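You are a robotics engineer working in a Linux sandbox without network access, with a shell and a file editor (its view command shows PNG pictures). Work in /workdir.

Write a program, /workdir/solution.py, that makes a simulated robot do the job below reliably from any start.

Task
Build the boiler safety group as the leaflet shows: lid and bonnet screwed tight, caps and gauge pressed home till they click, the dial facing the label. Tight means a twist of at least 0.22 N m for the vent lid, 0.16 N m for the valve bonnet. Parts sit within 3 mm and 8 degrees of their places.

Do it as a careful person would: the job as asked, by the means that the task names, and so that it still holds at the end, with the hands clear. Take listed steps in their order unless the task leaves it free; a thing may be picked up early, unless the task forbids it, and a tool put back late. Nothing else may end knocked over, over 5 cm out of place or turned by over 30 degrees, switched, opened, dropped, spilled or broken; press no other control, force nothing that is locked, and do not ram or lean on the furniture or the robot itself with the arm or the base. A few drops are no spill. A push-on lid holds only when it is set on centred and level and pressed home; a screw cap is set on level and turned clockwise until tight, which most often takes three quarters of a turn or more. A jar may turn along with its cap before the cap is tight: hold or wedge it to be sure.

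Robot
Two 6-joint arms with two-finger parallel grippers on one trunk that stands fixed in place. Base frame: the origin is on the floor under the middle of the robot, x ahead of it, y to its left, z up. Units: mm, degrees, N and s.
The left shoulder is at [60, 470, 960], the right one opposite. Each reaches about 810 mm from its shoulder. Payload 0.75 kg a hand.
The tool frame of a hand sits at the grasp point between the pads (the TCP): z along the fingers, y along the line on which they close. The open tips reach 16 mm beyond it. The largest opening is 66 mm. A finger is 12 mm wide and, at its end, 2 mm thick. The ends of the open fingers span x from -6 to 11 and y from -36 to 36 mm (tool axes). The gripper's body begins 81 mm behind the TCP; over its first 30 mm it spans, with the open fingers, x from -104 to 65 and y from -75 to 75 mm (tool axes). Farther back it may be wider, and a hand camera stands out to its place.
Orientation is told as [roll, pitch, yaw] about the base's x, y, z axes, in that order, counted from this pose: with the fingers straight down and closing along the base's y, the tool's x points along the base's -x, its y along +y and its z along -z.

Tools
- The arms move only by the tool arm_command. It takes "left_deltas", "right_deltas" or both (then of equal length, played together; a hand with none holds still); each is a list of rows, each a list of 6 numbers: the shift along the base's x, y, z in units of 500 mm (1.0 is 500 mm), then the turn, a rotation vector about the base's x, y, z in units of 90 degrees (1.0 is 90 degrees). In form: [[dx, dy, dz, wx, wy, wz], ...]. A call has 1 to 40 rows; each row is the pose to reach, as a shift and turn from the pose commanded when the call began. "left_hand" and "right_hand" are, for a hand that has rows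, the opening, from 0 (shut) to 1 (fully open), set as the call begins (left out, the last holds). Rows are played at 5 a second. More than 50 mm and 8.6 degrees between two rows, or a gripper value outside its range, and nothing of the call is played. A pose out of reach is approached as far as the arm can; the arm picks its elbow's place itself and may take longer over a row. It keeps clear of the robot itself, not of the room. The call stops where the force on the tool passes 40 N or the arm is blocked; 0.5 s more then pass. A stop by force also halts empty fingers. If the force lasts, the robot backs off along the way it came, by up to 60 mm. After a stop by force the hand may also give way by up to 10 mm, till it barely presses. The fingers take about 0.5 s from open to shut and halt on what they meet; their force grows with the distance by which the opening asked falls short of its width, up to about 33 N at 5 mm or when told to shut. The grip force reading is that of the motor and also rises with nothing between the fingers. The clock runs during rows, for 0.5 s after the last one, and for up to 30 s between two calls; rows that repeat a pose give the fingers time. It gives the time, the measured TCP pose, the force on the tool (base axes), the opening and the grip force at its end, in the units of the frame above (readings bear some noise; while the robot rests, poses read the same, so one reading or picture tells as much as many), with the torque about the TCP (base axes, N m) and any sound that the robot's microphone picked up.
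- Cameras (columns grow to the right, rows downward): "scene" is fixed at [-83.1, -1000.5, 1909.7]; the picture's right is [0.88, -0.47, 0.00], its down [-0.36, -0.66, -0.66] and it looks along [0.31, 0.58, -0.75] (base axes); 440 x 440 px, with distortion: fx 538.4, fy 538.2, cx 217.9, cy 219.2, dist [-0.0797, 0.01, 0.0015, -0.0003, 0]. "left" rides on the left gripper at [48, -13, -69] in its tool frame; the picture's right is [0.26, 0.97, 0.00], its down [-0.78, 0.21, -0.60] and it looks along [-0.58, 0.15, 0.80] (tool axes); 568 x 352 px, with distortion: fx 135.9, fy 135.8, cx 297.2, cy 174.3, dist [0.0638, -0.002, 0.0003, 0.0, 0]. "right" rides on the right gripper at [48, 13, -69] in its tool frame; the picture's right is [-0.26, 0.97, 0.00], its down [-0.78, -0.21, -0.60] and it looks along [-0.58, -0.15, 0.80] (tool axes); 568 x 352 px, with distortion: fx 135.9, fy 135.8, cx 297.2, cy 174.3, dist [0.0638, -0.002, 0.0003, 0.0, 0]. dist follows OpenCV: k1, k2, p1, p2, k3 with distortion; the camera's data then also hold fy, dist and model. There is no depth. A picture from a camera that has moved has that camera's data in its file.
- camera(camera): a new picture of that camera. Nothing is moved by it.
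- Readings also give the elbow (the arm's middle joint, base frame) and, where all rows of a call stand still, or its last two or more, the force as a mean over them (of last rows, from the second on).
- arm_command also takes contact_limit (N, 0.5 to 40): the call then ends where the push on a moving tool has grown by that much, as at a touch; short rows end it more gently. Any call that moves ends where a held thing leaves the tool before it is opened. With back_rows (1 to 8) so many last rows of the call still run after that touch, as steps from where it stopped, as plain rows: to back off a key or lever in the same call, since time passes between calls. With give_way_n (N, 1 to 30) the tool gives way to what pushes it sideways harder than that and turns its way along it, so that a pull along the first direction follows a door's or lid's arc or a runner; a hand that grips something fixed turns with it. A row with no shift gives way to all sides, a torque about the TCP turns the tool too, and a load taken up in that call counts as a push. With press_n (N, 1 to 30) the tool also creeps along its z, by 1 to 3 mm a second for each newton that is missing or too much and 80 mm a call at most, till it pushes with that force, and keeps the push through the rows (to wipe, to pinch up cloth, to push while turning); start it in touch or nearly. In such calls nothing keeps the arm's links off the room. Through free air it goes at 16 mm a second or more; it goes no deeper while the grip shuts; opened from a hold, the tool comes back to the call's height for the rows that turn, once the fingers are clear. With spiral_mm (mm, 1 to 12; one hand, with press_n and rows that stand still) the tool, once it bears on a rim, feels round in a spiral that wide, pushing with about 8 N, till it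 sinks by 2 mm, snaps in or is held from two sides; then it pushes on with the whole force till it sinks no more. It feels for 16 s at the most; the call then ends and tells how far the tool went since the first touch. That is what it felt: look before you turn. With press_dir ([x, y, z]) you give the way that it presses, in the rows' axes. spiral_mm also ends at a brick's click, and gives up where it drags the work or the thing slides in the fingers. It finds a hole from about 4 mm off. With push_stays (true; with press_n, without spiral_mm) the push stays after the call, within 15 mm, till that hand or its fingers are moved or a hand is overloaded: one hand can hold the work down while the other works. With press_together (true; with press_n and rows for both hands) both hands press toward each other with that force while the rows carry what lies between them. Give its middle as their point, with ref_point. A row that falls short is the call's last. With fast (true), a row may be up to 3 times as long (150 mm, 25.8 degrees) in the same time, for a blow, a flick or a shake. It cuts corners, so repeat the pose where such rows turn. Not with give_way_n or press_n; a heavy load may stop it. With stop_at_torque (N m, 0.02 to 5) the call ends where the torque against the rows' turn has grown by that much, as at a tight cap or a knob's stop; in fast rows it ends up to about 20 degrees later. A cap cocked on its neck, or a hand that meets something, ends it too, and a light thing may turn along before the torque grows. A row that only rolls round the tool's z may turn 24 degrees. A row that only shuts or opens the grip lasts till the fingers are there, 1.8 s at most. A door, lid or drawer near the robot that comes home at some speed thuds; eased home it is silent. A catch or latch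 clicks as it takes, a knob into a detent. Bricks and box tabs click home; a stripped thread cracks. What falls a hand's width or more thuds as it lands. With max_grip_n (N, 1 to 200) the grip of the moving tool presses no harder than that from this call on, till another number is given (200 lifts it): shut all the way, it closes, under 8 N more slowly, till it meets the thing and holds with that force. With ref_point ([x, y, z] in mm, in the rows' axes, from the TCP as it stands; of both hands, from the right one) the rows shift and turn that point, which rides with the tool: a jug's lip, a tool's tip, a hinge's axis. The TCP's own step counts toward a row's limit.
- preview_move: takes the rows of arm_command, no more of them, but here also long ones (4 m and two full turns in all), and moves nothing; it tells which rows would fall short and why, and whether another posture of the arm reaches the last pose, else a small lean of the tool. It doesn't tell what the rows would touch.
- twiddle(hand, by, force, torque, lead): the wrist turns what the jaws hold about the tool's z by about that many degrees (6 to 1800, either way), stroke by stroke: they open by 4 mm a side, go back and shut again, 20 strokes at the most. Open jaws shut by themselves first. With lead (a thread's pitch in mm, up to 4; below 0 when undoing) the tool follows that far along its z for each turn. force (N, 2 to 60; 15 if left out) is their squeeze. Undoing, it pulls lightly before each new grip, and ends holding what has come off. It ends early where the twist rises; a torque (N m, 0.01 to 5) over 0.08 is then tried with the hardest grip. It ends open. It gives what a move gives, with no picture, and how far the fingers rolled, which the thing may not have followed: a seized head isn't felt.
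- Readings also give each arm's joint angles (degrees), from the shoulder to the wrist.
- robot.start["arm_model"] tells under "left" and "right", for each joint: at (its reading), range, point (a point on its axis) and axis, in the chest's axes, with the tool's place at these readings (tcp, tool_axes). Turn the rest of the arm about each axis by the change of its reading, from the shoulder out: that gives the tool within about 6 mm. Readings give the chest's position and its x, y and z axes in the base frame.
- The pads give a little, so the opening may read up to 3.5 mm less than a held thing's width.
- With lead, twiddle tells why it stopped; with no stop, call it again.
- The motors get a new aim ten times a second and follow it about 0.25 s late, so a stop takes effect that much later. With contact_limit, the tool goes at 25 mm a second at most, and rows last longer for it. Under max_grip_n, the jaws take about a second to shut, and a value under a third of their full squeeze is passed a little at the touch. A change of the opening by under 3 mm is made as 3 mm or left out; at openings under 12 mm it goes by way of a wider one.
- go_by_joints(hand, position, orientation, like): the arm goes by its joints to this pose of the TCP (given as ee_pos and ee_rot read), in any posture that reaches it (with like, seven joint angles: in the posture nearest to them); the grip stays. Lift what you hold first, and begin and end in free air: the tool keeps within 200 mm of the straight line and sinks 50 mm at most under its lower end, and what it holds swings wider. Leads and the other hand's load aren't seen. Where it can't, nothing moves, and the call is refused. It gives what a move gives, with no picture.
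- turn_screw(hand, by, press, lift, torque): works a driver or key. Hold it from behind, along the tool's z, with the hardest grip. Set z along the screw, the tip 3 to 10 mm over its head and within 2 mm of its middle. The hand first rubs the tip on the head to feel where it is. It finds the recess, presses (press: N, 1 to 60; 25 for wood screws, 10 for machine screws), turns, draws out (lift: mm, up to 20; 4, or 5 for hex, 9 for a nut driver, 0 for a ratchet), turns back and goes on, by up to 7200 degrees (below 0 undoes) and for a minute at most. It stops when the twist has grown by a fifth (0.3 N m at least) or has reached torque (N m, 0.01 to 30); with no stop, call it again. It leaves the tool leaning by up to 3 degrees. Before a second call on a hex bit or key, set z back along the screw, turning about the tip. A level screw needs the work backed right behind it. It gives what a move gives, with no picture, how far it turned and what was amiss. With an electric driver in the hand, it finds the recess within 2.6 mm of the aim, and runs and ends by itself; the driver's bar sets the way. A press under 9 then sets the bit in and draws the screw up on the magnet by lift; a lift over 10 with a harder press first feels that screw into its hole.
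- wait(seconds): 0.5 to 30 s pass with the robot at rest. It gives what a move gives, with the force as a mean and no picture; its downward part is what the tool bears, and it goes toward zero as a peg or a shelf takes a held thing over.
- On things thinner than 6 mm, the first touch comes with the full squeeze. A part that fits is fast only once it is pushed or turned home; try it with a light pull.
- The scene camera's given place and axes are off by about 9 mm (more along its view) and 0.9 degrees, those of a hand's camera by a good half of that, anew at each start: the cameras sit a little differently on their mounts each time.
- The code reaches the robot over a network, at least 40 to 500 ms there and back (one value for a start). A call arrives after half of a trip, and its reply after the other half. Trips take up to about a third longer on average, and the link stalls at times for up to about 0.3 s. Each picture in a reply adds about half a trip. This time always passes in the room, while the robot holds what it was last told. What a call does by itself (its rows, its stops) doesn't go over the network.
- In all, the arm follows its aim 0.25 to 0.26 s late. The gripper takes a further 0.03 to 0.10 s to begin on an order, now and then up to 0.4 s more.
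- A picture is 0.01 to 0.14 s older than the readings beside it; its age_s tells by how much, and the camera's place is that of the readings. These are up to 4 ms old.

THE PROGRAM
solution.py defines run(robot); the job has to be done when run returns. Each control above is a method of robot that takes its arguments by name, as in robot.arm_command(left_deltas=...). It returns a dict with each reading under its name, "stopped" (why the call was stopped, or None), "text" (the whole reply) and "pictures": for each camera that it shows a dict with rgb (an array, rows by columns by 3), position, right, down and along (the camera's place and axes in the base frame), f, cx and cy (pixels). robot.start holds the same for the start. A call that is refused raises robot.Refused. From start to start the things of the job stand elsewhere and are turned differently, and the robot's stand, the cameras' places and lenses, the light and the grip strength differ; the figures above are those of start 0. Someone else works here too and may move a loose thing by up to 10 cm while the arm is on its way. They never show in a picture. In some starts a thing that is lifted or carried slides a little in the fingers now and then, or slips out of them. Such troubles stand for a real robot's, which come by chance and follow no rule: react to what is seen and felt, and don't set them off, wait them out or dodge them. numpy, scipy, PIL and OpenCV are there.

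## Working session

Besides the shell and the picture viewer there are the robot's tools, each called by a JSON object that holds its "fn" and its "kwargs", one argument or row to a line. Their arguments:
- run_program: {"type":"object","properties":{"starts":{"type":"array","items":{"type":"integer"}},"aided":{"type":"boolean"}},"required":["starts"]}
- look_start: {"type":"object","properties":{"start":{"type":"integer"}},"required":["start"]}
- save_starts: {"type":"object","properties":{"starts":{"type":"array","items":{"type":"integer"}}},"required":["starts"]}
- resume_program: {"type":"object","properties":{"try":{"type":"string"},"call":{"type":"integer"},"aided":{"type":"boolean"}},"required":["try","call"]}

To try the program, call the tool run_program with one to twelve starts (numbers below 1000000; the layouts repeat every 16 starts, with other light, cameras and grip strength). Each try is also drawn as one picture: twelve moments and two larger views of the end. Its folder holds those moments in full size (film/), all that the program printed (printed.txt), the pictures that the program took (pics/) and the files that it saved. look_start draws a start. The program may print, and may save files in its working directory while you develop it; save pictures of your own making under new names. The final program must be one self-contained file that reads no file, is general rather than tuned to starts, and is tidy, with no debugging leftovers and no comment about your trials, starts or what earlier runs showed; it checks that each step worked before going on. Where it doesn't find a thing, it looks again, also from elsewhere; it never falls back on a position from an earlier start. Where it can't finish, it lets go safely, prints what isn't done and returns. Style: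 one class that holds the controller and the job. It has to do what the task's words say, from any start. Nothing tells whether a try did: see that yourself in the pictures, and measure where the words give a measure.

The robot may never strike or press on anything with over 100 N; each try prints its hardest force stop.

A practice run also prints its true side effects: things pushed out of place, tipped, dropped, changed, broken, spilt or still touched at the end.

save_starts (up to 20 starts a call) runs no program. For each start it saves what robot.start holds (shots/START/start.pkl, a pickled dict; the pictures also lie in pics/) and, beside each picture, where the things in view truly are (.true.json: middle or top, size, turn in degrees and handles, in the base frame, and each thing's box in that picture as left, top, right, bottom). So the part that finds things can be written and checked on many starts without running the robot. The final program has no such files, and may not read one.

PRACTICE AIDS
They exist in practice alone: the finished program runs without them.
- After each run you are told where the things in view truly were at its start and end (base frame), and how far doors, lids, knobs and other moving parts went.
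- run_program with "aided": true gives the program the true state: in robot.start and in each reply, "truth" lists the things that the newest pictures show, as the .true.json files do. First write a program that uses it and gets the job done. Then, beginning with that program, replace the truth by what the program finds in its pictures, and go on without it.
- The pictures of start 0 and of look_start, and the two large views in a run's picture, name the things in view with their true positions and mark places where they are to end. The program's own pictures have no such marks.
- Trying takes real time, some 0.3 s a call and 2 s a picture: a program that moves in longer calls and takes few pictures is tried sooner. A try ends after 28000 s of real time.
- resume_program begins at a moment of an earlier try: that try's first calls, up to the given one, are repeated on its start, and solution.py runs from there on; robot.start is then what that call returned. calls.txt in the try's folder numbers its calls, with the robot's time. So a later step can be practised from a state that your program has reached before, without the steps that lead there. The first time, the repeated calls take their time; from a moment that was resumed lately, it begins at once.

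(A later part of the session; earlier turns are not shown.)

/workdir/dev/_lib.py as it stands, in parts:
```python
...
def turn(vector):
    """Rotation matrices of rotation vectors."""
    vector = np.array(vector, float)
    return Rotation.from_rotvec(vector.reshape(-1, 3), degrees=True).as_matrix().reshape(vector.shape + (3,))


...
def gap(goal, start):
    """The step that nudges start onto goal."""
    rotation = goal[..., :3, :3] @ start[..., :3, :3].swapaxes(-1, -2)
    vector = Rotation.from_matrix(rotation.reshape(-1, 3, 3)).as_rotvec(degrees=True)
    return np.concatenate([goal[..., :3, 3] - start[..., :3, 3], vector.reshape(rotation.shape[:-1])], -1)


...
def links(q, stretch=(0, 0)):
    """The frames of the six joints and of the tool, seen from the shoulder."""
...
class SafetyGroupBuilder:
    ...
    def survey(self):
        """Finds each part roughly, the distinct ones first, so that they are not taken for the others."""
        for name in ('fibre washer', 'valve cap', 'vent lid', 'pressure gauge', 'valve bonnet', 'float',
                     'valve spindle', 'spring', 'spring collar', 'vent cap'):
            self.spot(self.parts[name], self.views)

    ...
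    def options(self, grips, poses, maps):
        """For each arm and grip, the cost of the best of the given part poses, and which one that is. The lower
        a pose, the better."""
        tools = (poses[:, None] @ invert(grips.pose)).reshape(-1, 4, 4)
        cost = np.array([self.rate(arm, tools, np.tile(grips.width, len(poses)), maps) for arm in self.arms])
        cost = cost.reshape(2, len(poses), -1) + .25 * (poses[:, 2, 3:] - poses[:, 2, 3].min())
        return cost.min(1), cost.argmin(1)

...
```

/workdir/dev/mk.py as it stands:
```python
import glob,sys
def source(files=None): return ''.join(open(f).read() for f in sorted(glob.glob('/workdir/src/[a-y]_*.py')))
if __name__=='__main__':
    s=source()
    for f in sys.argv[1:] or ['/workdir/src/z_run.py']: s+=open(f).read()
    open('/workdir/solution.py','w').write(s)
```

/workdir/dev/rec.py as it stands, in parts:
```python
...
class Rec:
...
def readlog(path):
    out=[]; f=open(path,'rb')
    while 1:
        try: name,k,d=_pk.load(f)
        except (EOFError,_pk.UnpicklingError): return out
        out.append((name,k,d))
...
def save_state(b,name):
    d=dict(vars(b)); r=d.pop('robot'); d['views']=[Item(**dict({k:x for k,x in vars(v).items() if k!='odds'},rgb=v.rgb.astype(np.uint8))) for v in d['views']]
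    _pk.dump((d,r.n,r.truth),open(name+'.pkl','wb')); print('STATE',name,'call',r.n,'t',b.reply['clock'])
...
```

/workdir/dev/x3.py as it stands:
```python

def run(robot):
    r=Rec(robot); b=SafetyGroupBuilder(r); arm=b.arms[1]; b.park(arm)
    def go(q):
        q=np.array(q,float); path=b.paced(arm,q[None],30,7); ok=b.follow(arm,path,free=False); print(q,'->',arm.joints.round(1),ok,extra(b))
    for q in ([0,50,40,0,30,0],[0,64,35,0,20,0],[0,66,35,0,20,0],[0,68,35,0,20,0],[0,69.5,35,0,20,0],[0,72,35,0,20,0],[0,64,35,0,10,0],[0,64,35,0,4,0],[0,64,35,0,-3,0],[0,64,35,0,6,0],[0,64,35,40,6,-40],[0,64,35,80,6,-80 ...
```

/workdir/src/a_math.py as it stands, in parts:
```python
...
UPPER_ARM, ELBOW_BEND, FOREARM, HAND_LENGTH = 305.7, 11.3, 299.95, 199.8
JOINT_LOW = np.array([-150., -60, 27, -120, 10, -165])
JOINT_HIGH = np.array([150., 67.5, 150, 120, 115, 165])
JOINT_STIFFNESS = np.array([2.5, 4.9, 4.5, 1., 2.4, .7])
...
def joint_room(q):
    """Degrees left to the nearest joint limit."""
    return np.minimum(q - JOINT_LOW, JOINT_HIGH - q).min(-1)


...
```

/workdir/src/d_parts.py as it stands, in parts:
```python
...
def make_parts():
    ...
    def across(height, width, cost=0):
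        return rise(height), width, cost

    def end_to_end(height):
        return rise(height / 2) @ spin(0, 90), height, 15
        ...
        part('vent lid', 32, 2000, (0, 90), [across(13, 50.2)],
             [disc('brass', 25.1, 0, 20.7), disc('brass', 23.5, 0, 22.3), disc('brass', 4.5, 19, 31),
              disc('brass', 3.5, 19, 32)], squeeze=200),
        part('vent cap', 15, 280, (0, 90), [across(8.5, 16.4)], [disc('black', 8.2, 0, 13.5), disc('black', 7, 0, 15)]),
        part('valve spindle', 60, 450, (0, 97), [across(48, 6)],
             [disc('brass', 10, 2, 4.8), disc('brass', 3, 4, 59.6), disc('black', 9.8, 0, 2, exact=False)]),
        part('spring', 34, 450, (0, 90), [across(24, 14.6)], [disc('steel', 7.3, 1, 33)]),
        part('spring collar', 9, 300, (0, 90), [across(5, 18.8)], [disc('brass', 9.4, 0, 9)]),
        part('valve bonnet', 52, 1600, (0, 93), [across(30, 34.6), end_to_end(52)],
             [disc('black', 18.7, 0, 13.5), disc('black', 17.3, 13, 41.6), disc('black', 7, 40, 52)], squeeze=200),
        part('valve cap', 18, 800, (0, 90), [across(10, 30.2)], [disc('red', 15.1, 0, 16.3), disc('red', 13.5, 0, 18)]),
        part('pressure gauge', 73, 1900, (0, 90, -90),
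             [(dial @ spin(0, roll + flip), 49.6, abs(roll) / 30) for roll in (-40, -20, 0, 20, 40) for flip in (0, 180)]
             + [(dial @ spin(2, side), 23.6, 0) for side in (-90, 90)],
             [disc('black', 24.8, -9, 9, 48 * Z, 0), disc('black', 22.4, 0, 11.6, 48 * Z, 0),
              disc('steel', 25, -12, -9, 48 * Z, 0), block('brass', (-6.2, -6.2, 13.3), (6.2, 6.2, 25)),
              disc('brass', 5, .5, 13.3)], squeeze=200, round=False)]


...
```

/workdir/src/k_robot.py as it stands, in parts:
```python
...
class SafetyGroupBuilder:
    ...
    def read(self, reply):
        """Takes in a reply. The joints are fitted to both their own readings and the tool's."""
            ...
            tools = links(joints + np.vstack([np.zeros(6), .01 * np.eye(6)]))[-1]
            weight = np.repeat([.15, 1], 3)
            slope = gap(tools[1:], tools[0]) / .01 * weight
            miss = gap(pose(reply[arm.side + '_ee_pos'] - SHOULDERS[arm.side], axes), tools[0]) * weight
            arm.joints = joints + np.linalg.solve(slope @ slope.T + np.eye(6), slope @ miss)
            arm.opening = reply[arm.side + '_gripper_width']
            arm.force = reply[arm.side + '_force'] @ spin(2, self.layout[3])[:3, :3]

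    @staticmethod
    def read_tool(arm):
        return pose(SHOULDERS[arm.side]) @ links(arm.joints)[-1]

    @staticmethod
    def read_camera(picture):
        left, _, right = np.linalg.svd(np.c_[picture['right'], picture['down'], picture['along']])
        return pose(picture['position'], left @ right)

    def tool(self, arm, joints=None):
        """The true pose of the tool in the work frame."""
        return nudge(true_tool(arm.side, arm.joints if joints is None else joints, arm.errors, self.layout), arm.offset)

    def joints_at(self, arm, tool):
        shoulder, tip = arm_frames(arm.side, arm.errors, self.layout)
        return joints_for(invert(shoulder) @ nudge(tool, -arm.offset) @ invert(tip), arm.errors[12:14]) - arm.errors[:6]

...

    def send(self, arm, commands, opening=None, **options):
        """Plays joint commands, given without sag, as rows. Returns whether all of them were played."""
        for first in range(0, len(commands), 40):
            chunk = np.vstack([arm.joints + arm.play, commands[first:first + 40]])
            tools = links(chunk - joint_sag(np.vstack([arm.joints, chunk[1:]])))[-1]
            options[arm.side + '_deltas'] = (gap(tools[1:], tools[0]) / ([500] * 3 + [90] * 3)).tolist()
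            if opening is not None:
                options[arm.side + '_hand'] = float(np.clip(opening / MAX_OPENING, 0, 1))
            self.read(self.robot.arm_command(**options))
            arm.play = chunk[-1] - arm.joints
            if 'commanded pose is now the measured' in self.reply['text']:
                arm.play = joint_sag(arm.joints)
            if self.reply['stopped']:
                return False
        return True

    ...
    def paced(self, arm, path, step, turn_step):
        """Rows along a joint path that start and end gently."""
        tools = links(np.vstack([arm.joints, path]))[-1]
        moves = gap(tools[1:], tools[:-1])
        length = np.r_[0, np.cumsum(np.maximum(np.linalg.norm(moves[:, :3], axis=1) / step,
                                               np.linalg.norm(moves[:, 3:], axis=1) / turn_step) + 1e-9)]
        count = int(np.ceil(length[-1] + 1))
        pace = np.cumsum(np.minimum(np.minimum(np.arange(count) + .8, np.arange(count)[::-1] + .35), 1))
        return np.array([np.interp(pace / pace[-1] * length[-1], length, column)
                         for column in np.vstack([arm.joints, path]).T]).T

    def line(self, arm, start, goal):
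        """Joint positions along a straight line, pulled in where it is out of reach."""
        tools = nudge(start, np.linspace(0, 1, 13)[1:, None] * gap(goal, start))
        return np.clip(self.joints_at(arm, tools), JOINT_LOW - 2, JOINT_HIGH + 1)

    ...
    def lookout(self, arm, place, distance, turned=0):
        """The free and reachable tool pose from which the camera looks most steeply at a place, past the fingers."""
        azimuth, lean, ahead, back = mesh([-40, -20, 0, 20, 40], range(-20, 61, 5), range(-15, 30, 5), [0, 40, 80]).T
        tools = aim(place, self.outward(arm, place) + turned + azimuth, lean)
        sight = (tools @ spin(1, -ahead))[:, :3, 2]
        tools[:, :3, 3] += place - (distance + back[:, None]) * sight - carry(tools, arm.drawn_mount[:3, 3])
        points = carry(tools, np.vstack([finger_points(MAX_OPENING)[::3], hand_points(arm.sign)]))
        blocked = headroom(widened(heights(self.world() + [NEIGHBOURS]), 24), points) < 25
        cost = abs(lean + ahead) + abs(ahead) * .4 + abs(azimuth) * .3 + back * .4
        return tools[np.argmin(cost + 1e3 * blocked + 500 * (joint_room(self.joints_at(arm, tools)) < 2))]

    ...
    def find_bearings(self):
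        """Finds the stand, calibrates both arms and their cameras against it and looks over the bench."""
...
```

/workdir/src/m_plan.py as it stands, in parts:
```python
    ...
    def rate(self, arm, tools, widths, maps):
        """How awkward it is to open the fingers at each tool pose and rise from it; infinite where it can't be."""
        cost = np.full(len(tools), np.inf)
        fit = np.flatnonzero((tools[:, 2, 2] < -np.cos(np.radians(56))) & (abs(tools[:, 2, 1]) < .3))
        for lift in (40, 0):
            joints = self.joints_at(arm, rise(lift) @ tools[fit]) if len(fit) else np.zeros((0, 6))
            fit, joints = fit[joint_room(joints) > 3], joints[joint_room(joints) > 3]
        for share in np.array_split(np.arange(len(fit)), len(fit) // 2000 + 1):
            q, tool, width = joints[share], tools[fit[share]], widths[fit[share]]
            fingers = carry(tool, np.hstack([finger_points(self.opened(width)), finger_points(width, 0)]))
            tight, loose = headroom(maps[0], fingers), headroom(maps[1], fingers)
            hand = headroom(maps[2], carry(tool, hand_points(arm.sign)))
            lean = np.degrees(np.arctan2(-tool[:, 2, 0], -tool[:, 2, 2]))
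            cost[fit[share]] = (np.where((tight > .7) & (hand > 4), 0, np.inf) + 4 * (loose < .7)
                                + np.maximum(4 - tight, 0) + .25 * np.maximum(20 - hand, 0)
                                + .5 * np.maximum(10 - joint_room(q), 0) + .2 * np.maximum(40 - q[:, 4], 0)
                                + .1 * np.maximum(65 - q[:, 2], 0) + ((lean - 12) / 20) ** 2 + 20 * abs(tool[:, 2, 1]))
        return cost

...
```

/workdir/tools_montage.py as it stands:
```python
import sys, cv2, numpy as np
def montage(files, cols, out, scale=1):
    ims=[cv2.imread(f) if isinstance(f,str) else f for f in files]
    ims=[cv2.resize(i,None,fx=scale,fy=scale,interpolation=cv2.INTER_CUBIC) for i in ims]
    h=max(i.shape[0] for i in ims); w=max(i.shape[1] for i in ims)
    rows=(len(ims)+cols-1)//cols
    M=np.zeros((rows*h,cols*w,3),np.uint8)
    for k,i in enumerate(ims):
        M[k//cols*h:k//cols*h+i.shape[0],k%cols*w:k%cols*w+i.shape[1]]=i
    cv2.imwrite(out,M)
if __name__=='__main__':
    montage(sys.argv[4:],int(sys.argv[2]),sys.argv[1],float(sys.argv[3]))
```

{"fn": "run_program", "kwargs": {
  "starts": [3],
  "aided": true
}}

```text
start 3: the program crashed; ended at 15 s after 8 calls; force stops 0; side effects: none; picture: runs/023_start3/film.png
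truly, at the start (base frame, mm): float middle [498.0, 466.0, 744.0], turned -93.0 degrees; fibre washer middle [383.0, 360.0, 741.0], turned -90.0 degrees; valve spindle middle [344.0, -176.0, 762.0], turned -107.0 degrees; spring middle [348.0, -13.0, 749.0], turned -90.0 degrees; spring collar middle [313.0, -115.0, 736.0], turned 55.0 degrees; vent lid middle [578.0, 158.0, 748.0], turned 161.0 degrees; vent cap middle [494.0, 268.0, 739.0], turned 46.0 degrees; valve bonnet middle [558.0, 54.0, 750.0], turned 93.0 degrees; valve cap middle [444.0, -173.0, 741.0], turned -72.0 degrees; pressure gauge middle [565.0, 411.0, 744.0], turned 113.0 degrees; safety group stand middle [423.0, 70.0, 782.0], turned -90.0 degrees; safety group kit board middle [453.0, 70.0, 735.0], turned -90.0 degrees; leaflet middle [730.0, 132.0, 853.0], turned -89.0 degrees
truly, at the end (base frame, mm): float middle [498.0, 466.0, 744.0], turned -93.0 degrees; fibre washer middle [383.0, 360.0, 741.0], turned -90.0 degrees; valve spindle middle [344.0, -176.0, 762.0], turned -107.0 degrees; spring middle [348.0, -13.0, 749.0], turned -90.0 degrees; spring collar middle [313.0, -115.0, 736.0], turned 55.0 degrees; vent lid middle [578.0, 158.0, 748.0], turned 161.0 degrees; vent cap middle [494.0, 268.0, 739.0], turned 46.0 degrees; valve bonnet middle [558.0, 54.0, 750.0], turned 93.0 degrees; valve cap middle [444.0, -173.0, 741.0], turned -72.0 degrees; pressure gauge middle [565.0, 411.0, 744.0], turned 113.0 degrees; safety group stand middle [423.0, 70.0, 782.0], turned -90.0 degrees; safety group kit board middle [453.0, 70.0, 735.0], turned -90.0 degrees; leaflet middle [730.0, 132.0, 853.0], turned -89.0 degrees
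[ 0. 50. 40.  0. 30.  0.] -> [-0.  49.5 41.1  0.  29.7 -0.2] True []
[ 0. 64. 35.  0. 20.  0.] -> [ 0.1 63.2 36.9 -1.2 19.2  0.9] True []
[ 0. 66. 35.  0. 20.  0.] -> [ 0.1 65.1 36.9 -0.6 19.2  0.5] True []
[ 0. 68. 35.  0. 20.  0.] -> [ 0.1 67.2 36.9 -1.1 19.3  1.3] True []
[ 0.  69.5 35.   0.  20.   0. ] -> [ 0.1 68.9 36.6 -0.7 19.3  0.8] True []
[ 0. 72. 35.  0. 20.  0.] -> [ 0.1 70.3 38.1 -0.4 18.3  0.3] True []
Traceback (most recent call last):
  File "solution.py", line 1345, in run
    for q in ([0,50,40,0,30,0],[0,64,35,0,20,0],[0,66,35,0,20,0],[0,68,35,0,20,0],[0,69.5,35,0,20,0],[0,72,35,0,20,0],[0,64,35,0,10,0],[0,64,35,0,4,0],[0,64,35,0,-3,0],[0,64,35,0,6,0],[0,64,35,40,6,-40],[0,64,35,80,6,-80],[0,64,35,80,15,-80],[0,64,35,0,15,0],[0,64,26,0,25,0],[0,64,22,0,25,0],[0,50,40,0,30,0]): go(q)
                                                                                                                                                                                                                                                                                                                        ~~^^^
  File "solution.py", line 1344, in go
    q=np.array(q,float); path=b.paced(arm,q[None],30,7); ok=b.follow(arm,path,free=False); print(q,'->',arm.joints.round(1),ok,extra(b))
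                                                            ~~~~~~~~^^^^^^^^^^^^^^^^^^^^^
  File "solution.py", line 846, in follow
    done = self.send(arm, commands, **options)
  File "solution.py", line 825, in send
    self.read(self.robot.arm_command(**options))
              ~~~~~~~~~~~~~~~~~~~~~~^^^^^^^^^^^
  File "solution.py", line 1219, in call
    r=getattr(s.r,name)(**k); s.n+=1; s.keep(name,k,r); return r
Refused: row 1 steps farther than a row can; nothing moved
```

```bash
cd /workdir/dev; python - <<'E'
s=open('/workdir/src/k_robot.py').read()
s=s.replace('''        for first in range(0, len(commands), 40):
''','''        commands = np.vstack([arm.joints + arm.play, commands])
        parts = np.ceil(self.stride(commands, 45, 7.8) / (3 if options.get('fast') else 1) + 1e-9).astype(int)
        commands = np.vstack([np.linspace(a, b, n + 1)[1:] for a, b, n in zip(commands, commands[1:], parts)])
        for first in range(0, len(commands), 40):
''')
s=s.replace('''    def send(self''','''    @staticmethod
    def stride(path, step, turn_step):
        """The length of each leg of a joint path, in steps of the given shift or turn."""
        tools = links(path)[-1]
        moves = gap(tools[1:], tools[:-1])
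        return np.maximum(np.linalg.norm(moves[:, :3], axis=1) / step, np.linalg.norm(moves[:, 3:], axis=1) / turn_step)

    def send(self''')
s=s.replace('''        tools = links(np.vstack([arm.joints, path]))[-1]
        moves = gap(tools[1:], tools[:-1])
        length = np.r_[0, np.cumsum(np.maximum(np.linalg.norm(moves[:, :3], axis=1) / step,
                                               np.linalg.norm(moves[:, 3:], axis=1) / turn_step) + 1e-9)]
''','''        path = np.vstack([arm.joints, path])
        length = np.r_[0, np.cumsum(self.stride(path, step, turn_step) + 1e-9)]
''').replace('''        return np.array([np.interp(pace / pace[-1] * length[-1], length, column)
                         for column in np.vstack([arm.joints, path]).T]).T
''','''        return np.array([np.interp(pace / pace[-1] * length[-1], length, column) for column in path.T]).T
''')
open('/workdir/src/k_robot.py','w').write(s)
E
sed -i 's/b=SafetyGroupBuilder(r); arm=b.arms\[1\]; b.park(arm)/b=SafetyGroupBuilder(r); arm=b.arms[1]; b.follow(arm,b.paced(arm,np.array([[0,50,40,0,30,0.]]),30,7))/' x3.py; python mk.py rec.py xh.py x3.py
```

```text
(no output)
```

{"fn": "resume_program", "kwargs": {
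  "try": "023_start3",
  "call": 1
}}

```text
start 3: the program crashed; ended at 3 s after 0 calls; force stops 0; side effects: none; picture: runs/024_start3/film.png
truly, at the start (base frame, mm): float middle [498.0, 466.0, 744.0], turned -93.0 degrees; fibre washer middle [383.0, 360.0, 741.0], turned -90.0 degrees; valve spindle middle [344.0, -176.0, 762.0], turned -107.0 degrees; spring middle [348.0, -13.0, 749.0], turned -90.0 degrees; spring collar middle [313.0, -115.0, 736.0], turned 55.0 degrees; vent lid middle [578.0, 158.0, 748.0], turned 161.0 degrees; vent cap middle [494.0, 268.0, 739.0], turned 46.0 degrees; valve bonnet middle [558.0, 54.0, 750.0], turned 93.0 degrees; valve cap middle [444.0, -173.0, 741.0], turned -72.0 degrees; pressure gauge middle [565.0, 411.0, 744.0], turned 113.0 degrees; safety group stand middle [423.0, 70.0, 782.0], turned -90.0 degrees; safety group kit board middle [453.0, 70.0, 735.0], turned -90.0 degrees; leaflet middle [730.0, 132.0, 853.0], turned -89.0 degrees
truly, at the end (base frame, mm): float middle [498.0, 466.0, 744.0], turned -93.0 degrees; fibre washer middle [383.0, 360.0, 741.0], turned -90.0 degrees; valve spindle middle [344.0, -176.0, 762.0], turned -107.0 degrees; spring middle [348.0, -13.0, 749.0], turned -90.0 degrees; spring collar middle [313.0, -115.0, 736.0], turned 55.0 degrees; vent lid middle [578.0, 158.0, 748.0], turned 161.0 degrees; vent cap middle [494.0, 268.0, 739.0], turned 46.0 degrees; valve bonnet middle [558.0, 54.0, 750.0], turned 93.0 degrees; valve cap middle [444.0, -173.0, 741.0], turned -72.0 degrees; pressure gauge middle [565.0, 411.0, 744.0], turned 113.0 degrees; safety group stand middle [423.0, 70.0, 782.0], turned -90.0 degrees; safety group kit board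 middle [453.0, 70.0, 735.0], turned -90.0 degrees; leaflet middle [730.0, 132.0, 853.0], turned -89.0 degrees
Traceback (most recent call last):
  File "solution.py", line 1349, in run
    r=Rec(robot); b=SafetyGroupBuilder(r); arm=b.arms[1]; b.follow(arm,b.paced(arm,np.array([[0,50,40,0,30,0.]]),30,7))
                    ~~~~~~~~~~~~~~~~~~^^^
  File "solution.py", line 767, in __init__
    arm.drawn_mount = invert(self.read_tool(arm)) @ self.read_camera(robot.start['pictures'][arm.side])
                                                                     ~~~~~~~~~~~~~~~~~~~~~~~^^^^^^^^^^
KeyError: 'left'
```

{"fn": "run_program", "kwargs": {
  "starts": [3],
  "aided": true
}}

```text
start 3: the program ran to its end; ended at 32 s after 18 calls; force stops 0; side effects: none; picture: runs/025_start3/film.png
truly, at the start (base frame, mm): float middle [498.0, 466.0, 744.0], turned -93.0 degrees; fibre washer middle [383.0, 360.0, 741.0], turned -90.0 degrees; valve spindle middle [344.0, -176.0, 762.0], turned -107.0 degrees; spring middle [348.0, -13.0, 749.0], turned -90.0 degrees; spring collar middle [313.0, -115.0, 736.0], turned 55.0 degrees; vent lid middle [578.0, 158.0, 748.0], turned 161.0 degrees; vent cap middle [494.0, 268.0, 739.0], turned 46.0 degrees; valve bonnet middle [558.0, 54.0, 750.0], turned 93.0 degrees; valve cap middle [444.0, -173.0, 741.0], turned -72.0 degrees; pressure gauge middle [565.0, 411.0, 744.0], turned 113.0 degrees; safety group stand middle [423.0, 70.0, 782.0], turned -90.0 degrees; safety group kit board middle [453.0, 70.0, 735.0], turned -90.0 degrees; leaflet middle [730.0, 132.0, 853.0], turned -89.0 degrees
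truly, at the end (base frame, mm): float middle [498.0, 466.0, 744.0], turned -93.0 degrees; fibre washer middle [383.0, 360.0, 741.0], turned -90.0 degrees; valve spindle middle [344.0, -176.0, 762.0], turned -107.0 degrees; spring middle [348.0, -13.0, 749.0], turned -90.0 degrees; spring collar middle [313.0, -115.0, 736.0], turned 55.0 degrees; vent lid middle [578.0, 158.0, 748.0], turned 161.0 degrees; vent cap middle [494.0, 268.0, 739.0], turned 46.0 degrees; valve bonnet middle [558.0, 54.0, 750.0], turned 93.0 degrees; valve cap middle [444.0, -173.0, 741.0], turned -72.0 degrees; pressure gauge middle [565.0, 411.0, 744.0], turned 113.0 degrees; safety group stand middle [423.0, 70.0, 782.0], turned -90.0 degrees; safety group kit board middle [453.0, 70.0, 735.0], turned -90.0 degrees; leaflet middle [730.0, 132.0, 853.0], turned -89.0 degrees
[ 0. 50. 40.  0. 30.  0.] -> [ 0.3 49.9 40.1 -0.4 29.7  0.4] True []
[ 0. 64. 35.  0. 20.  0.] -> [ 0.3 63.3 36.5 -0.3 19.1  0.3] True []
[ 0. 66. 35.  0. 20.  0.] -> [ 0.2 65.5 36.3  0.4 19.4 -0.6] True []
[ 0. 68. 35.  0. 20.  0.] -> [ 0.2 67.5 36.1 -0.9 19.5  0.7] True []
[ 0.  69.5 35.   0.  20.   0. ] -> [ 0.2 69.  35.9 -0.4 19.4  0.4] True []
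[ 0. 72. 35.  0. 20.  0.] -> [ 0.2 70.4 37.  -0.5 18.9  0.4] True []
[ 0. 64. 35.  0. 10.  0.] -> [ 0.2 62.9 36.5 -0.3  9.1  0.4] True []
[ 0. 64. 35.  0.  4.  0.] -> [ 0.2 62.9 36.4  0.8  2.9 -1. ] True []
[ 0. 64. 35.  0. -3.  0.] -> [ 0.2 63.2 35.9 -0.4 -3.7  0.1] True []
[ 0. 64. 35.  0.  6.  0.] -> [ 0.2 63.2 35.9 -2.2  5.5  2.5] True []
[  0.  64.  35.  40.   6. -40.] -> [  0.2  63.2  35.6  39.3   6.  -39.5] True []
[  0.  64.  35.  80.   6. -80.] -> [  0.2  63.4  35.2  81.9   6.1 -82. ] True []
[  0.  64.  35.  80.  15. -80.] -> [  0.2  63.6  35.7  80.6  15.  -80.9] True []
[ 0. 64. 35.  0. 15.  0.] -> [ 0.2 63.6 36.7 -0.4 14.1  0. ] True []
[ 0. 64. 26.  0. 25.  0.] -> [ 0.2 63.9 28.9  0.1 23.2 -0.3] True []
[ 0. 64. 22.  0. 25.  0.] -> [ 0.2 64.  24.4 -0.6 23.8  0.5] True []
[ 0. 50. 40.  0. 30.  0.] -> [ 0.2 49.  40.8 -0.5 29.1  0.5] True []
```

```bash
cd /workdir/dev; python - <<'E'
s=open('/workdir/src/a_math.py').read()
s=s.replace("[-150., -60, 27, -120, 10, -165]","[-150., -60, 25, -120, 6, -165]").replace("[150., 67.5, 150, 120, 115, 165]","[150., 69.5, 150, 120, 115, 165]")
open('/workdir/src/a_math.py','w').write(s)
s=open('/workdir/src/k_robot.py').read()
s=s.replace("JOINT_LOW - 2, JOINT_HIGH + 1","JOINT_LOW - 2, JOINT_HIGH + .5").replace("500 * (joint_room(self.joints_at(arm, tools)) < 2)","500 * (joint_room(self.joints_at(arm, tools)) < 4)")
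open('/workdir/src/k_robot.py','w').write(s)
s=open('/workdir/src/m_plan.py').read()
s=s.replace("np.cos(np.radians(56))) & (abs(tools[:, 2, 1]) < .3))","np.cos(np.radians(61))) & (abs(tools[:, 2, 1]) < .6))")
s=s.replace("for lift in (40, 0):","for lift in (25, 0):").replace("joint_room(joints) > 3","joint_room(joints) > 1")
s=s.replace(".5 * np.maximum(10 - joint_room(q), 0)",".1 * np.maximum(11 - joint_room(q), 0) ** 2").replace("+ 20 * abs(tool[:, 2, 1]))","+ 30 * abs(tool[:, 2, 1]))")
open('/workdir/src/m_plan.py','w').write(s)
s=open('/workdir/src/d_parts.py').read()
s=s.replace("[across(30, 34.6), end_to_end(52)]","[across(30, 34.6), across(19, 34.6, 3), across(37, 34.6, 3), across(7, 37.4, 8), across(47, 14, 14), end_to_end(52)]")
s=s.replace("abs(roll) / 30) for roll in (-40, -20, 0, 20, 40)","(roll / 20) ** 2) for roll in range(-60, 61, 15)")
open('/workdir/src/d_parts.py','w').write(s)
E
cat > x4.py <<'E'

def run(robot):
    r=Rec(robot); b=SafetyGroupBuilder(r); b.find_bearings(); b.survey(); save_state(b,'s1')
E
python mk.py rec.py xh.py x4.py; sed -i "s/if k!='odds'},/if k!='shares'},shares=None,/" rec.py; python mk.py rec.py xh.py x4.py
```

```text
(no output)
```

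{"fn": "run_program", "kwargs": {
  "starts": [2,3,6,7,11,12],
  "aided": true
}}

```text
start 2: the program ran to its end; ended at 58 s after 40 calls; force stops 0; side effects: none; picture: runs/026_start2/film.png
truly, at the start (base frame, mm): float middle [505.0, 334.0, 756.0], turned 1.0 degrees; fibre washer middle [433.0, 410.0, 741.0], turned -90.0 degrees; valve spindle middle [427.0, -198.0, 762.0], turned 26.0 degrees; spring middle [443.0, -142.0, 749.0], turned -80.0 degrees; spring collar middle [377.0, -203.0, 736.0], turned 88.0 degrees; vent lid middle [579.0, 375.0, 748.0], turned 12.0 degrees; vent cap middle [550.0, 254.0, 739.0], turned 164.0 degrees; valve bonnet middle [590.0, -43.0, 750.0], turned -126.0 degrees; valve cap middle [354.0, -142.0, 741.0], turned 59.0 degrees; pressure gauge middle [621.0, 451.0, 744.0], turned -178.0 degrees; safety group stand middle [473.0, 120.0, 782.0], turned -90.0 degrees; safety group kit board middle [503.0, 120.0, 735.0], turned -90.0 degrees
truly, at the end (base frame, mm): float middle [505.0, 334.0, 756.0], turned 1.0 degrees; fibre washer middle [433.0, 410.0, 741.0], turned -90.0 degrees; valve spindle middle [427.0, -198.0, 762.0], turned 26.0 degrees; spring middle [443.0, -142.0, 749.0], turned -80.0 degrees; spring collar middle [377.0, -203.0, 736.0], turned 88.0 degrees; vent lid middle [579.0, 375.0, 748.0], turned 12.0 degrees; vent cap middle [550.0, 254.0, 739.0], turned 164.0 degrees; valve bonnet middle [590.0, -43.0, 750.0], turned -126.0 degrees; valve cap middle [354.0, -142.0, 741.0], turned 59.0 degrees; pressure gauge middle [621.0, 451.0, 744.0], turned -178.0 degrees; blue thermometer middle [598.0, 624.0, 743.0], turned -90.0 degrees; safety group stand middle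 [473.0, 120.0, 782.0], turned -90.0 degrees
STATE s1 call 40 t 58.2

start 3: the program ran to its end; ended at 73 s after 44 calls; force stops 0; side effects: none; picture: runs/026_start3/film.png
truly, at the start (base frame, mm): float middle [498.0, 466.0, 744.0], turned -93.0 degrees; fibre washer middle [383.0, 360.0, 741.0], turned -90.0 degrees; valve spindle middle [344.0, -176.0, 762.0], turned -107.0 degrees; spring middle [348.0, -13.0, 749.0], turned -90.0 degrees; spring collar middle [313.0, -115.0, 736.0], turned 55.0 degrees; vent lid middle [578.0, 158.0, 748.0], turned 161.0 degrees; vent cap middle [494.0, 268.0, 739.0], turned 46.0 degrees; valve bonnet middle [558.0, 54.0, 750.0], turned 93.0 degrees; valve cap middle [444.0, -173.0, 741.0], turned -72.0 degrees; pressure gauge middle [565.0, 411.0, 744.0], turned 113.0 degrees; safety group stand middle [423.0, 70.0, 782.0], turned -90.0 degrees; safety group kit board middle [453.0, 70.0, 735.0], turned -90.0 degrees; leaflet middle [730.0, 132.0, 853.0], turned -89.0 degrees
truly, at the end (base frame, mm): float middle [498.0, 466.0, 744.0], turned -93.0 degrees; fibre washer middle [383.0, 360.0, 741.0], turned -90.0 degrees; valve spindle middle [344.0, -176.0, 762.0], turned -107.0 degrees; spring middle [348.0, -13.0, 749.0], turned -90.0 degrees; spring collar middle [313.0, -115.0, 736.0], turned 55.0 degrees; vent lid middle [578.0, 158.0, 748.0], turned 161.0 degrees; vent cap middle [494.0, 268.0, 739.0], turned 46.0 degrees; valve bonnet middle [558.0, 54.0, 750.0], turned 93.0 degrees; valve cap middle [444.0, -173.0, 741.0], turned -72.0 degrees; pressure gauge middle [565.0, 411.0, 744.0], turned 113.0 degrees; blue thermometer middle [548.0, 574.0, 743.0], turned -90.0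 degrees; air vent middle [610.0, 574.0, 762.0], turned -90.0 degrees; red thermometer middle [548.0, 646.0, 743.0], turned -90.0 degrees; square parts block middle [579.0, 610.0, 733.0], turned -90.0 degrees; air vent middle [610.0, 646.0, 762.0], turned -90.0 degrees
STATE s1 call 44 t 72.6

start 6: the program crashed; ended at 51 s after 32 calls; force stops 1, the hardest at 40 N; side effects: none; picture: runs/026_start6/film.png
truly, at the start (base frame, mm): float middle [376.0, 27.0, 744.0], turned -47.0 degrees; fibre washer middle [483.0, 210.0, 741.0], turned -90.0 degrees; valve spindle middle [516.0, -351.0, 762.0], turned 10.0 degrees; spring middle [423.0, -246.0, 749.0], turned 51.0 degrees; spring collar middle [406.0, -150.0, 736.0], turned -78.0 degrees; vent lid middle [635.0, 269.0, 748.0], turned 62.0 degrees; vent cap middle [443.0, 117.0, 739.0], turned -164.0 degrees; valve bonnet middle [687.0, -105.0, 750.0], turned -9.0 degrees; valve cap middle [460.0, -350.0, 741.0], turned 89.0 degrees; pressure gauge middle [678.0, 190.0, 744.0], turned -154.0 degrees; safety group stand middle [523.0, -80.0, 782.0], turned -90.0 degrees; safety group kit board middle [553.0, -80.0, 735.0], turned -90.0 degrees
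truly, at the end (base frame, mm): float middle [376.0, 27.0, 744.0], turned -47.0 degrees; fibre washer middle [483.0, 210.0, 741.0], turned -90.0 degrees; valve spindle middle [516.0, -351.0, 762.0], turned 10.0 degrees; spring collar middle [406.0, -150.0, 736.0], turned -78.0 degrees; vent lid middle [635.0, 269.0, 748.0], turned 62.0 degrees; vent cap middle [443.0, 117.0, 739.0], turned -164.0 degrees; valve bonnet middle [687.0, -105.0, 750.0], turned -9.0 degrees; valve cap middle [460.0, -350.0, 741.0], turned 89.0 degrees; pressure gauge middle [678.0, 190.0, 744.0], turned -154.0 degrees; safety group stand middle [523.0, -80.0, 782.0], turned -90.0 degrees; safety group kit board middle [553.0, -80.0, 735.0], turned -90.0 degrees; leaflet middle [858.0, -36.0, 853.0], turned -85.0 degrees; blue thermometer middle [648.0, 424.0, 743.0], turned -90.0 degrees; red thermometer middle [648.0, 496.0, 743.0], turned -90.0 degrees; blue valve cap middle [633.0, 565.0, 735.0], turned -90.0 degrees; square parts block middle [679.0, 460.0, 733.0], turned -90.0 degrees
Traceback (most recent call last):
  File "solution.py", line 1349, in run
    r=Rec(robot); b=SafetyGroupBuilder(r); b.find_bearings(); b.survey(); save_state(b,'s1')
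                                           ~~~~~~~~~~~~~~~^^
  File "solution.py", line 1062, in find_bearings
    self.look_at(arm, (x, arm.sign * y, 0), 260)
    ~~~~~~~~~~~~^^^^^^^^^^^^^^^^^^^^^^^^^^^^^^^^
  File "solution.py", line 1035, in look_at
    self.travel(arm, self.lookout(arm, np.asarray(place, float), distance, turned), opening=MAX_OPENING)
    ~~~~~~~~~~~^^^^^^^^^^^^^^^^^^^^^^^^^^^^^^^^^^^^^^^^^^^^^^^^^^^^^^^^^^^^^^^^^^^^^^^^^^^^^^^^^^^^^^^^^
  File "solution.py", line 895, in travel
    raise Trouble(f'the {arm.side} arm was stopped on its way')
<run_path>.Trouble: the right arm was stopped on its way

start 7: the program ran to its end; ended at 67 s after 40 calls; force stops 0; side effects: none; picture: runs/026_start7/film.png
truly, at the start (base frame, mm): float middle [602.0, 237.0, 756.0], turned 55.0 degrees; fibre washer middle [483.0, 260.0, 741.0], turned -90.0 degrees; valve spindle middle [556.0, -252.0, 762.0], turned 146.0 degrees; spring middle [414.0, 87.0, 749.0], turned 8.0 degrees; spring collar middle [465.0, -219.0, 736.0], turned -156.0 degrees; vent lid middle [637.0, 58.0, 748.0], turned 99.0 degrees; vent cap middle [567.0, 337.0, 739.0], turned -160.0 degrees; valve bonnet middle [669.0, -168.0, 750.0], turned -85.0 degrees; valve cap middle [420.0, -109.0, 741.0], turned -37.0 degrees; pressure gauge middle [631.0, -82.0, 744.0], turned -95.0 degrees; safety group stand middle [523.0, -30.0, 782.0], turned -90.0 degrees; safety group kit board middle [553.0, -30.0, 735.0], turned -90.0 degrees
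truly, at the end (base frame, mm): float middle [602.0, 237.0, 756.0], turned 55.0 degrees; fibre washer middle [483.0, 260.0, 741.0], turned -90.0 degrees; spring middle [414.0, 87.0, 749.0], turned 8.0 degrees; spring collar middle [465.0, -219.0, 736.0], turned -156.0 degrees; vent lid middle [637.0, 58.0, 748.0], turned 99.0 degrees; vent cap middle [567.0, 337.0, 739.0], turned -160.0 degrees; valve bonnet middle [669.0, -168.0, 750.0], turned -85.0 degrees; valve cap middle [420.0, -109.0, 741.0], turned -37.0 degrees; pressure gauge middle [631.0, -82.0, 744.0], turned -95.0 degrees; blue thermometer middle [648.0, 474.0, 743.0], turned -90.0 degrees; red thermometer middle [648.0, 546.0, 743.0], turned -90.0 degrees; blue valve cap middle [633.0, 615.0, 735.0], turned -90.0 degrees
STATE s1 call 40 t 66.5

start 11: the program ran to its end; ended at 66 s after 40 calls; force stops 0; side effects: none; picture: runs/026_start11/film.png
truly, at the start (base frame, mm): float middle [473.0, 259.0, 756.0], turned 105.0 degrees; fibre washer middle [533.0, 310.0, 741.0], turned -90.0 degrees; valve spindle middle [458.0, -281.0, 762.0], turned 94.0 degrees; spring middle [644.0, -341.0, 749.0], turned 52.0 degrees; spring collar middle [488.0, -79.0, 736.0], turned 59.0 degrees; vent lid middle [691.0, 344.0, 748.0], turned -55.0 degrees; vent cap middle [619.0, 303.0, 739.0], turned 126.0 degrees; valve bonnet middle [705.0, -204.0, 750.0], turned -11.0 degrees; valve cap middle [434.0, -153.0, 729.0], turned -60.0 degrees; pressure gauge middle [719.0, 210.0, 768.0], turned 59.0 degrees; safety group stand middle [573.0, 20.0, 782.0], turned -90.0 degrees; safety group kit board middle [603.0, 20.0, 735.0], turned -90.0 degrees
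truly, at the end (base frame, mm): float middle [473.0, 259.0, 756.0], turned 105.0 degrees; fibre washer middle [533.0, 310.0, 741.0], turned -90.0 degrees; valve spindle middle [458.0, -281.0, 762.0], turned 94.0 degrees; spring middle [644.0, -341.0, 749.0], turned 52.0 degrees; spring collar middle [488.0, -79.0, 736.0], turned 59.0 degrees; vent lid middle [691.0, 344.0, 748.0], turned -55.0 degrees; vent cap middle [619.0, 303.0, 739.0], turned 126.0 degrees; valve bonnet middle [705.0, -204.0, 750.0], turned -11.0 degrees; valve cap middle [434.0, -153.0, 729.0], turned -60.0 degrees; pressure gauge middle [719.0, 210.0, 768.0], turned 59.0 degrees
STATE s1 call 40 t 66.0

start 12: the program ran to its end; ended at 61 s after 40 calls; force stops 0; side effects: none; picture: runs/026_start12/film.png
truly, at the start (base frame, mm): float middle [423.0, 174.0, 744.0], turned -105.0 degrees; fibre washer middle [533.0, 310.0, 741.0], turned -90.0 degrees; valve spindle middle [465.0, -45.0, 762.0], turned 125.0 degrees; spring middle [596.0, -360.0, 737.0], turned -121.0 degrees; spring collar middle [439.0, 38.0, 725.0], turned 90.0 degrees; vent lid middle [672.0, 288.0, 748.0], turned 96.0 degrees; vent cap middle [462.0, 262.0, 739.0], turned 104.0 degrees; valve bonnet middle [734.0, -231.0, 750.0], turned 48.0 degrees; valve cap middle [537.0, -302.0, 741.0], turned 136.0 degrees; pressure gauge middle [687.0, 156.0, 744.0], turned 26.0 degrees; safety group stand middle [573.0, 20.0, 782.0], turned -90.0 degrees
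truly, at the end (base frame, mm): float middle [423.0, 174.0, 744.0], turned -105.0 degrees; fibre washer middle [533.0, 310.0, 741.0], turned -90.0 degrees; valve spindle middle [465.0, -45.0, 762.0], turned 125.0 degrees; spring middle [596.0, -360.0, 737.0], turned -121.0 degrees; spring collar middle [439.0, 38.0, 725.0], turned 90.0 degrees; vent lid middle [672.0, 288.0, 748.0], turned 96.0 degrees; vent cap middle [462.0, 262.0, 739.0], turned 104.0 degrees; valve bonnet middle [734.0, -231.0, 750.0], turned 48.0 degrees; valve cap middle [537.0, -302.0, 741.0], turned 136.0 degrees; pressure gauge middle [687.0, 156.0, 744.0], turned 26.0 degrees
STATE s1 call 40 t 61.4
```

```bash
cd /workdir/dev; cat > t.py <<'E'
from L import *
log=readlog('/workdir/runs/026_start6/log.pkl')
for name,k,d in log[-5:]:
    if name=='arm_command': print(len(k.get('right_deltas',[])),d['right_ee_pos'],d['right_ee_rot'],d['right_joint angles'],d['right_force'],d['left_ee_pos'],d['stopped'])
k=log[-1][1]; print((np.array(k['right_deltas'])*([500]*3+[90]*3)).round())
E
python t.py; ls ../runs/026_start6/film | tail -3
```

```text
11 [617.9, -393.5, 887.6] [2.2, 7.9, 10.4] [7.2, 71.3, 0.0, 2.0, 1.9, 114.7, -2.4] [6.6, 0.7, 2.7] [346.2, 432.1, 1030.6] None
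10 [675.7, -561.0, 891.6] [10.7, -9.8, -7.6] [-12.0, 71.4, 0.0, 2.0, 11.5, 97.6, -3.0] [5.4, -0.8, 2.3] [346.0, 432.1, 1030.6] None
11 [651.4, -335.3, 892.6] [-9.9, -5.6, 10.7] [16.2, 71.2, 0.0, 1.7, -10.7, 102.3, 3.3] [-0.6, -0.2, -1.5] [346.1, 432.1, 1030.7] stopped in row 10 (right hand): the force on the tool passed its limit at 40 N (the readings are from after the stop); the commanded pose is now the measured one
[[-24.   5. -57.   2.  10.  -0.]
 [-37.   8. -25.   3.  12.   0.]
 [-72.  15.  -8.   4.  21.   1.]
 [-63.  56.  -8.   1.  20.   4.]
 [-46. 106.  -9.  -3.  16.   9.]
 [-34. 157. -10.  -6.  11.  14.]
 [-19. 188.  16.  -7.   4.  16.]
 [ -5. 218.  55.  -8.  -5.  17.]
 [ -4. 218.  37.  -8.  -5.  17.]
 [ -4. 218.  37.  -8.  -5.  17.]
 [ -4. 218.  37.  -8.  -5.  17.]]
09_45s.png
10_51s.png
11_51s.png
```

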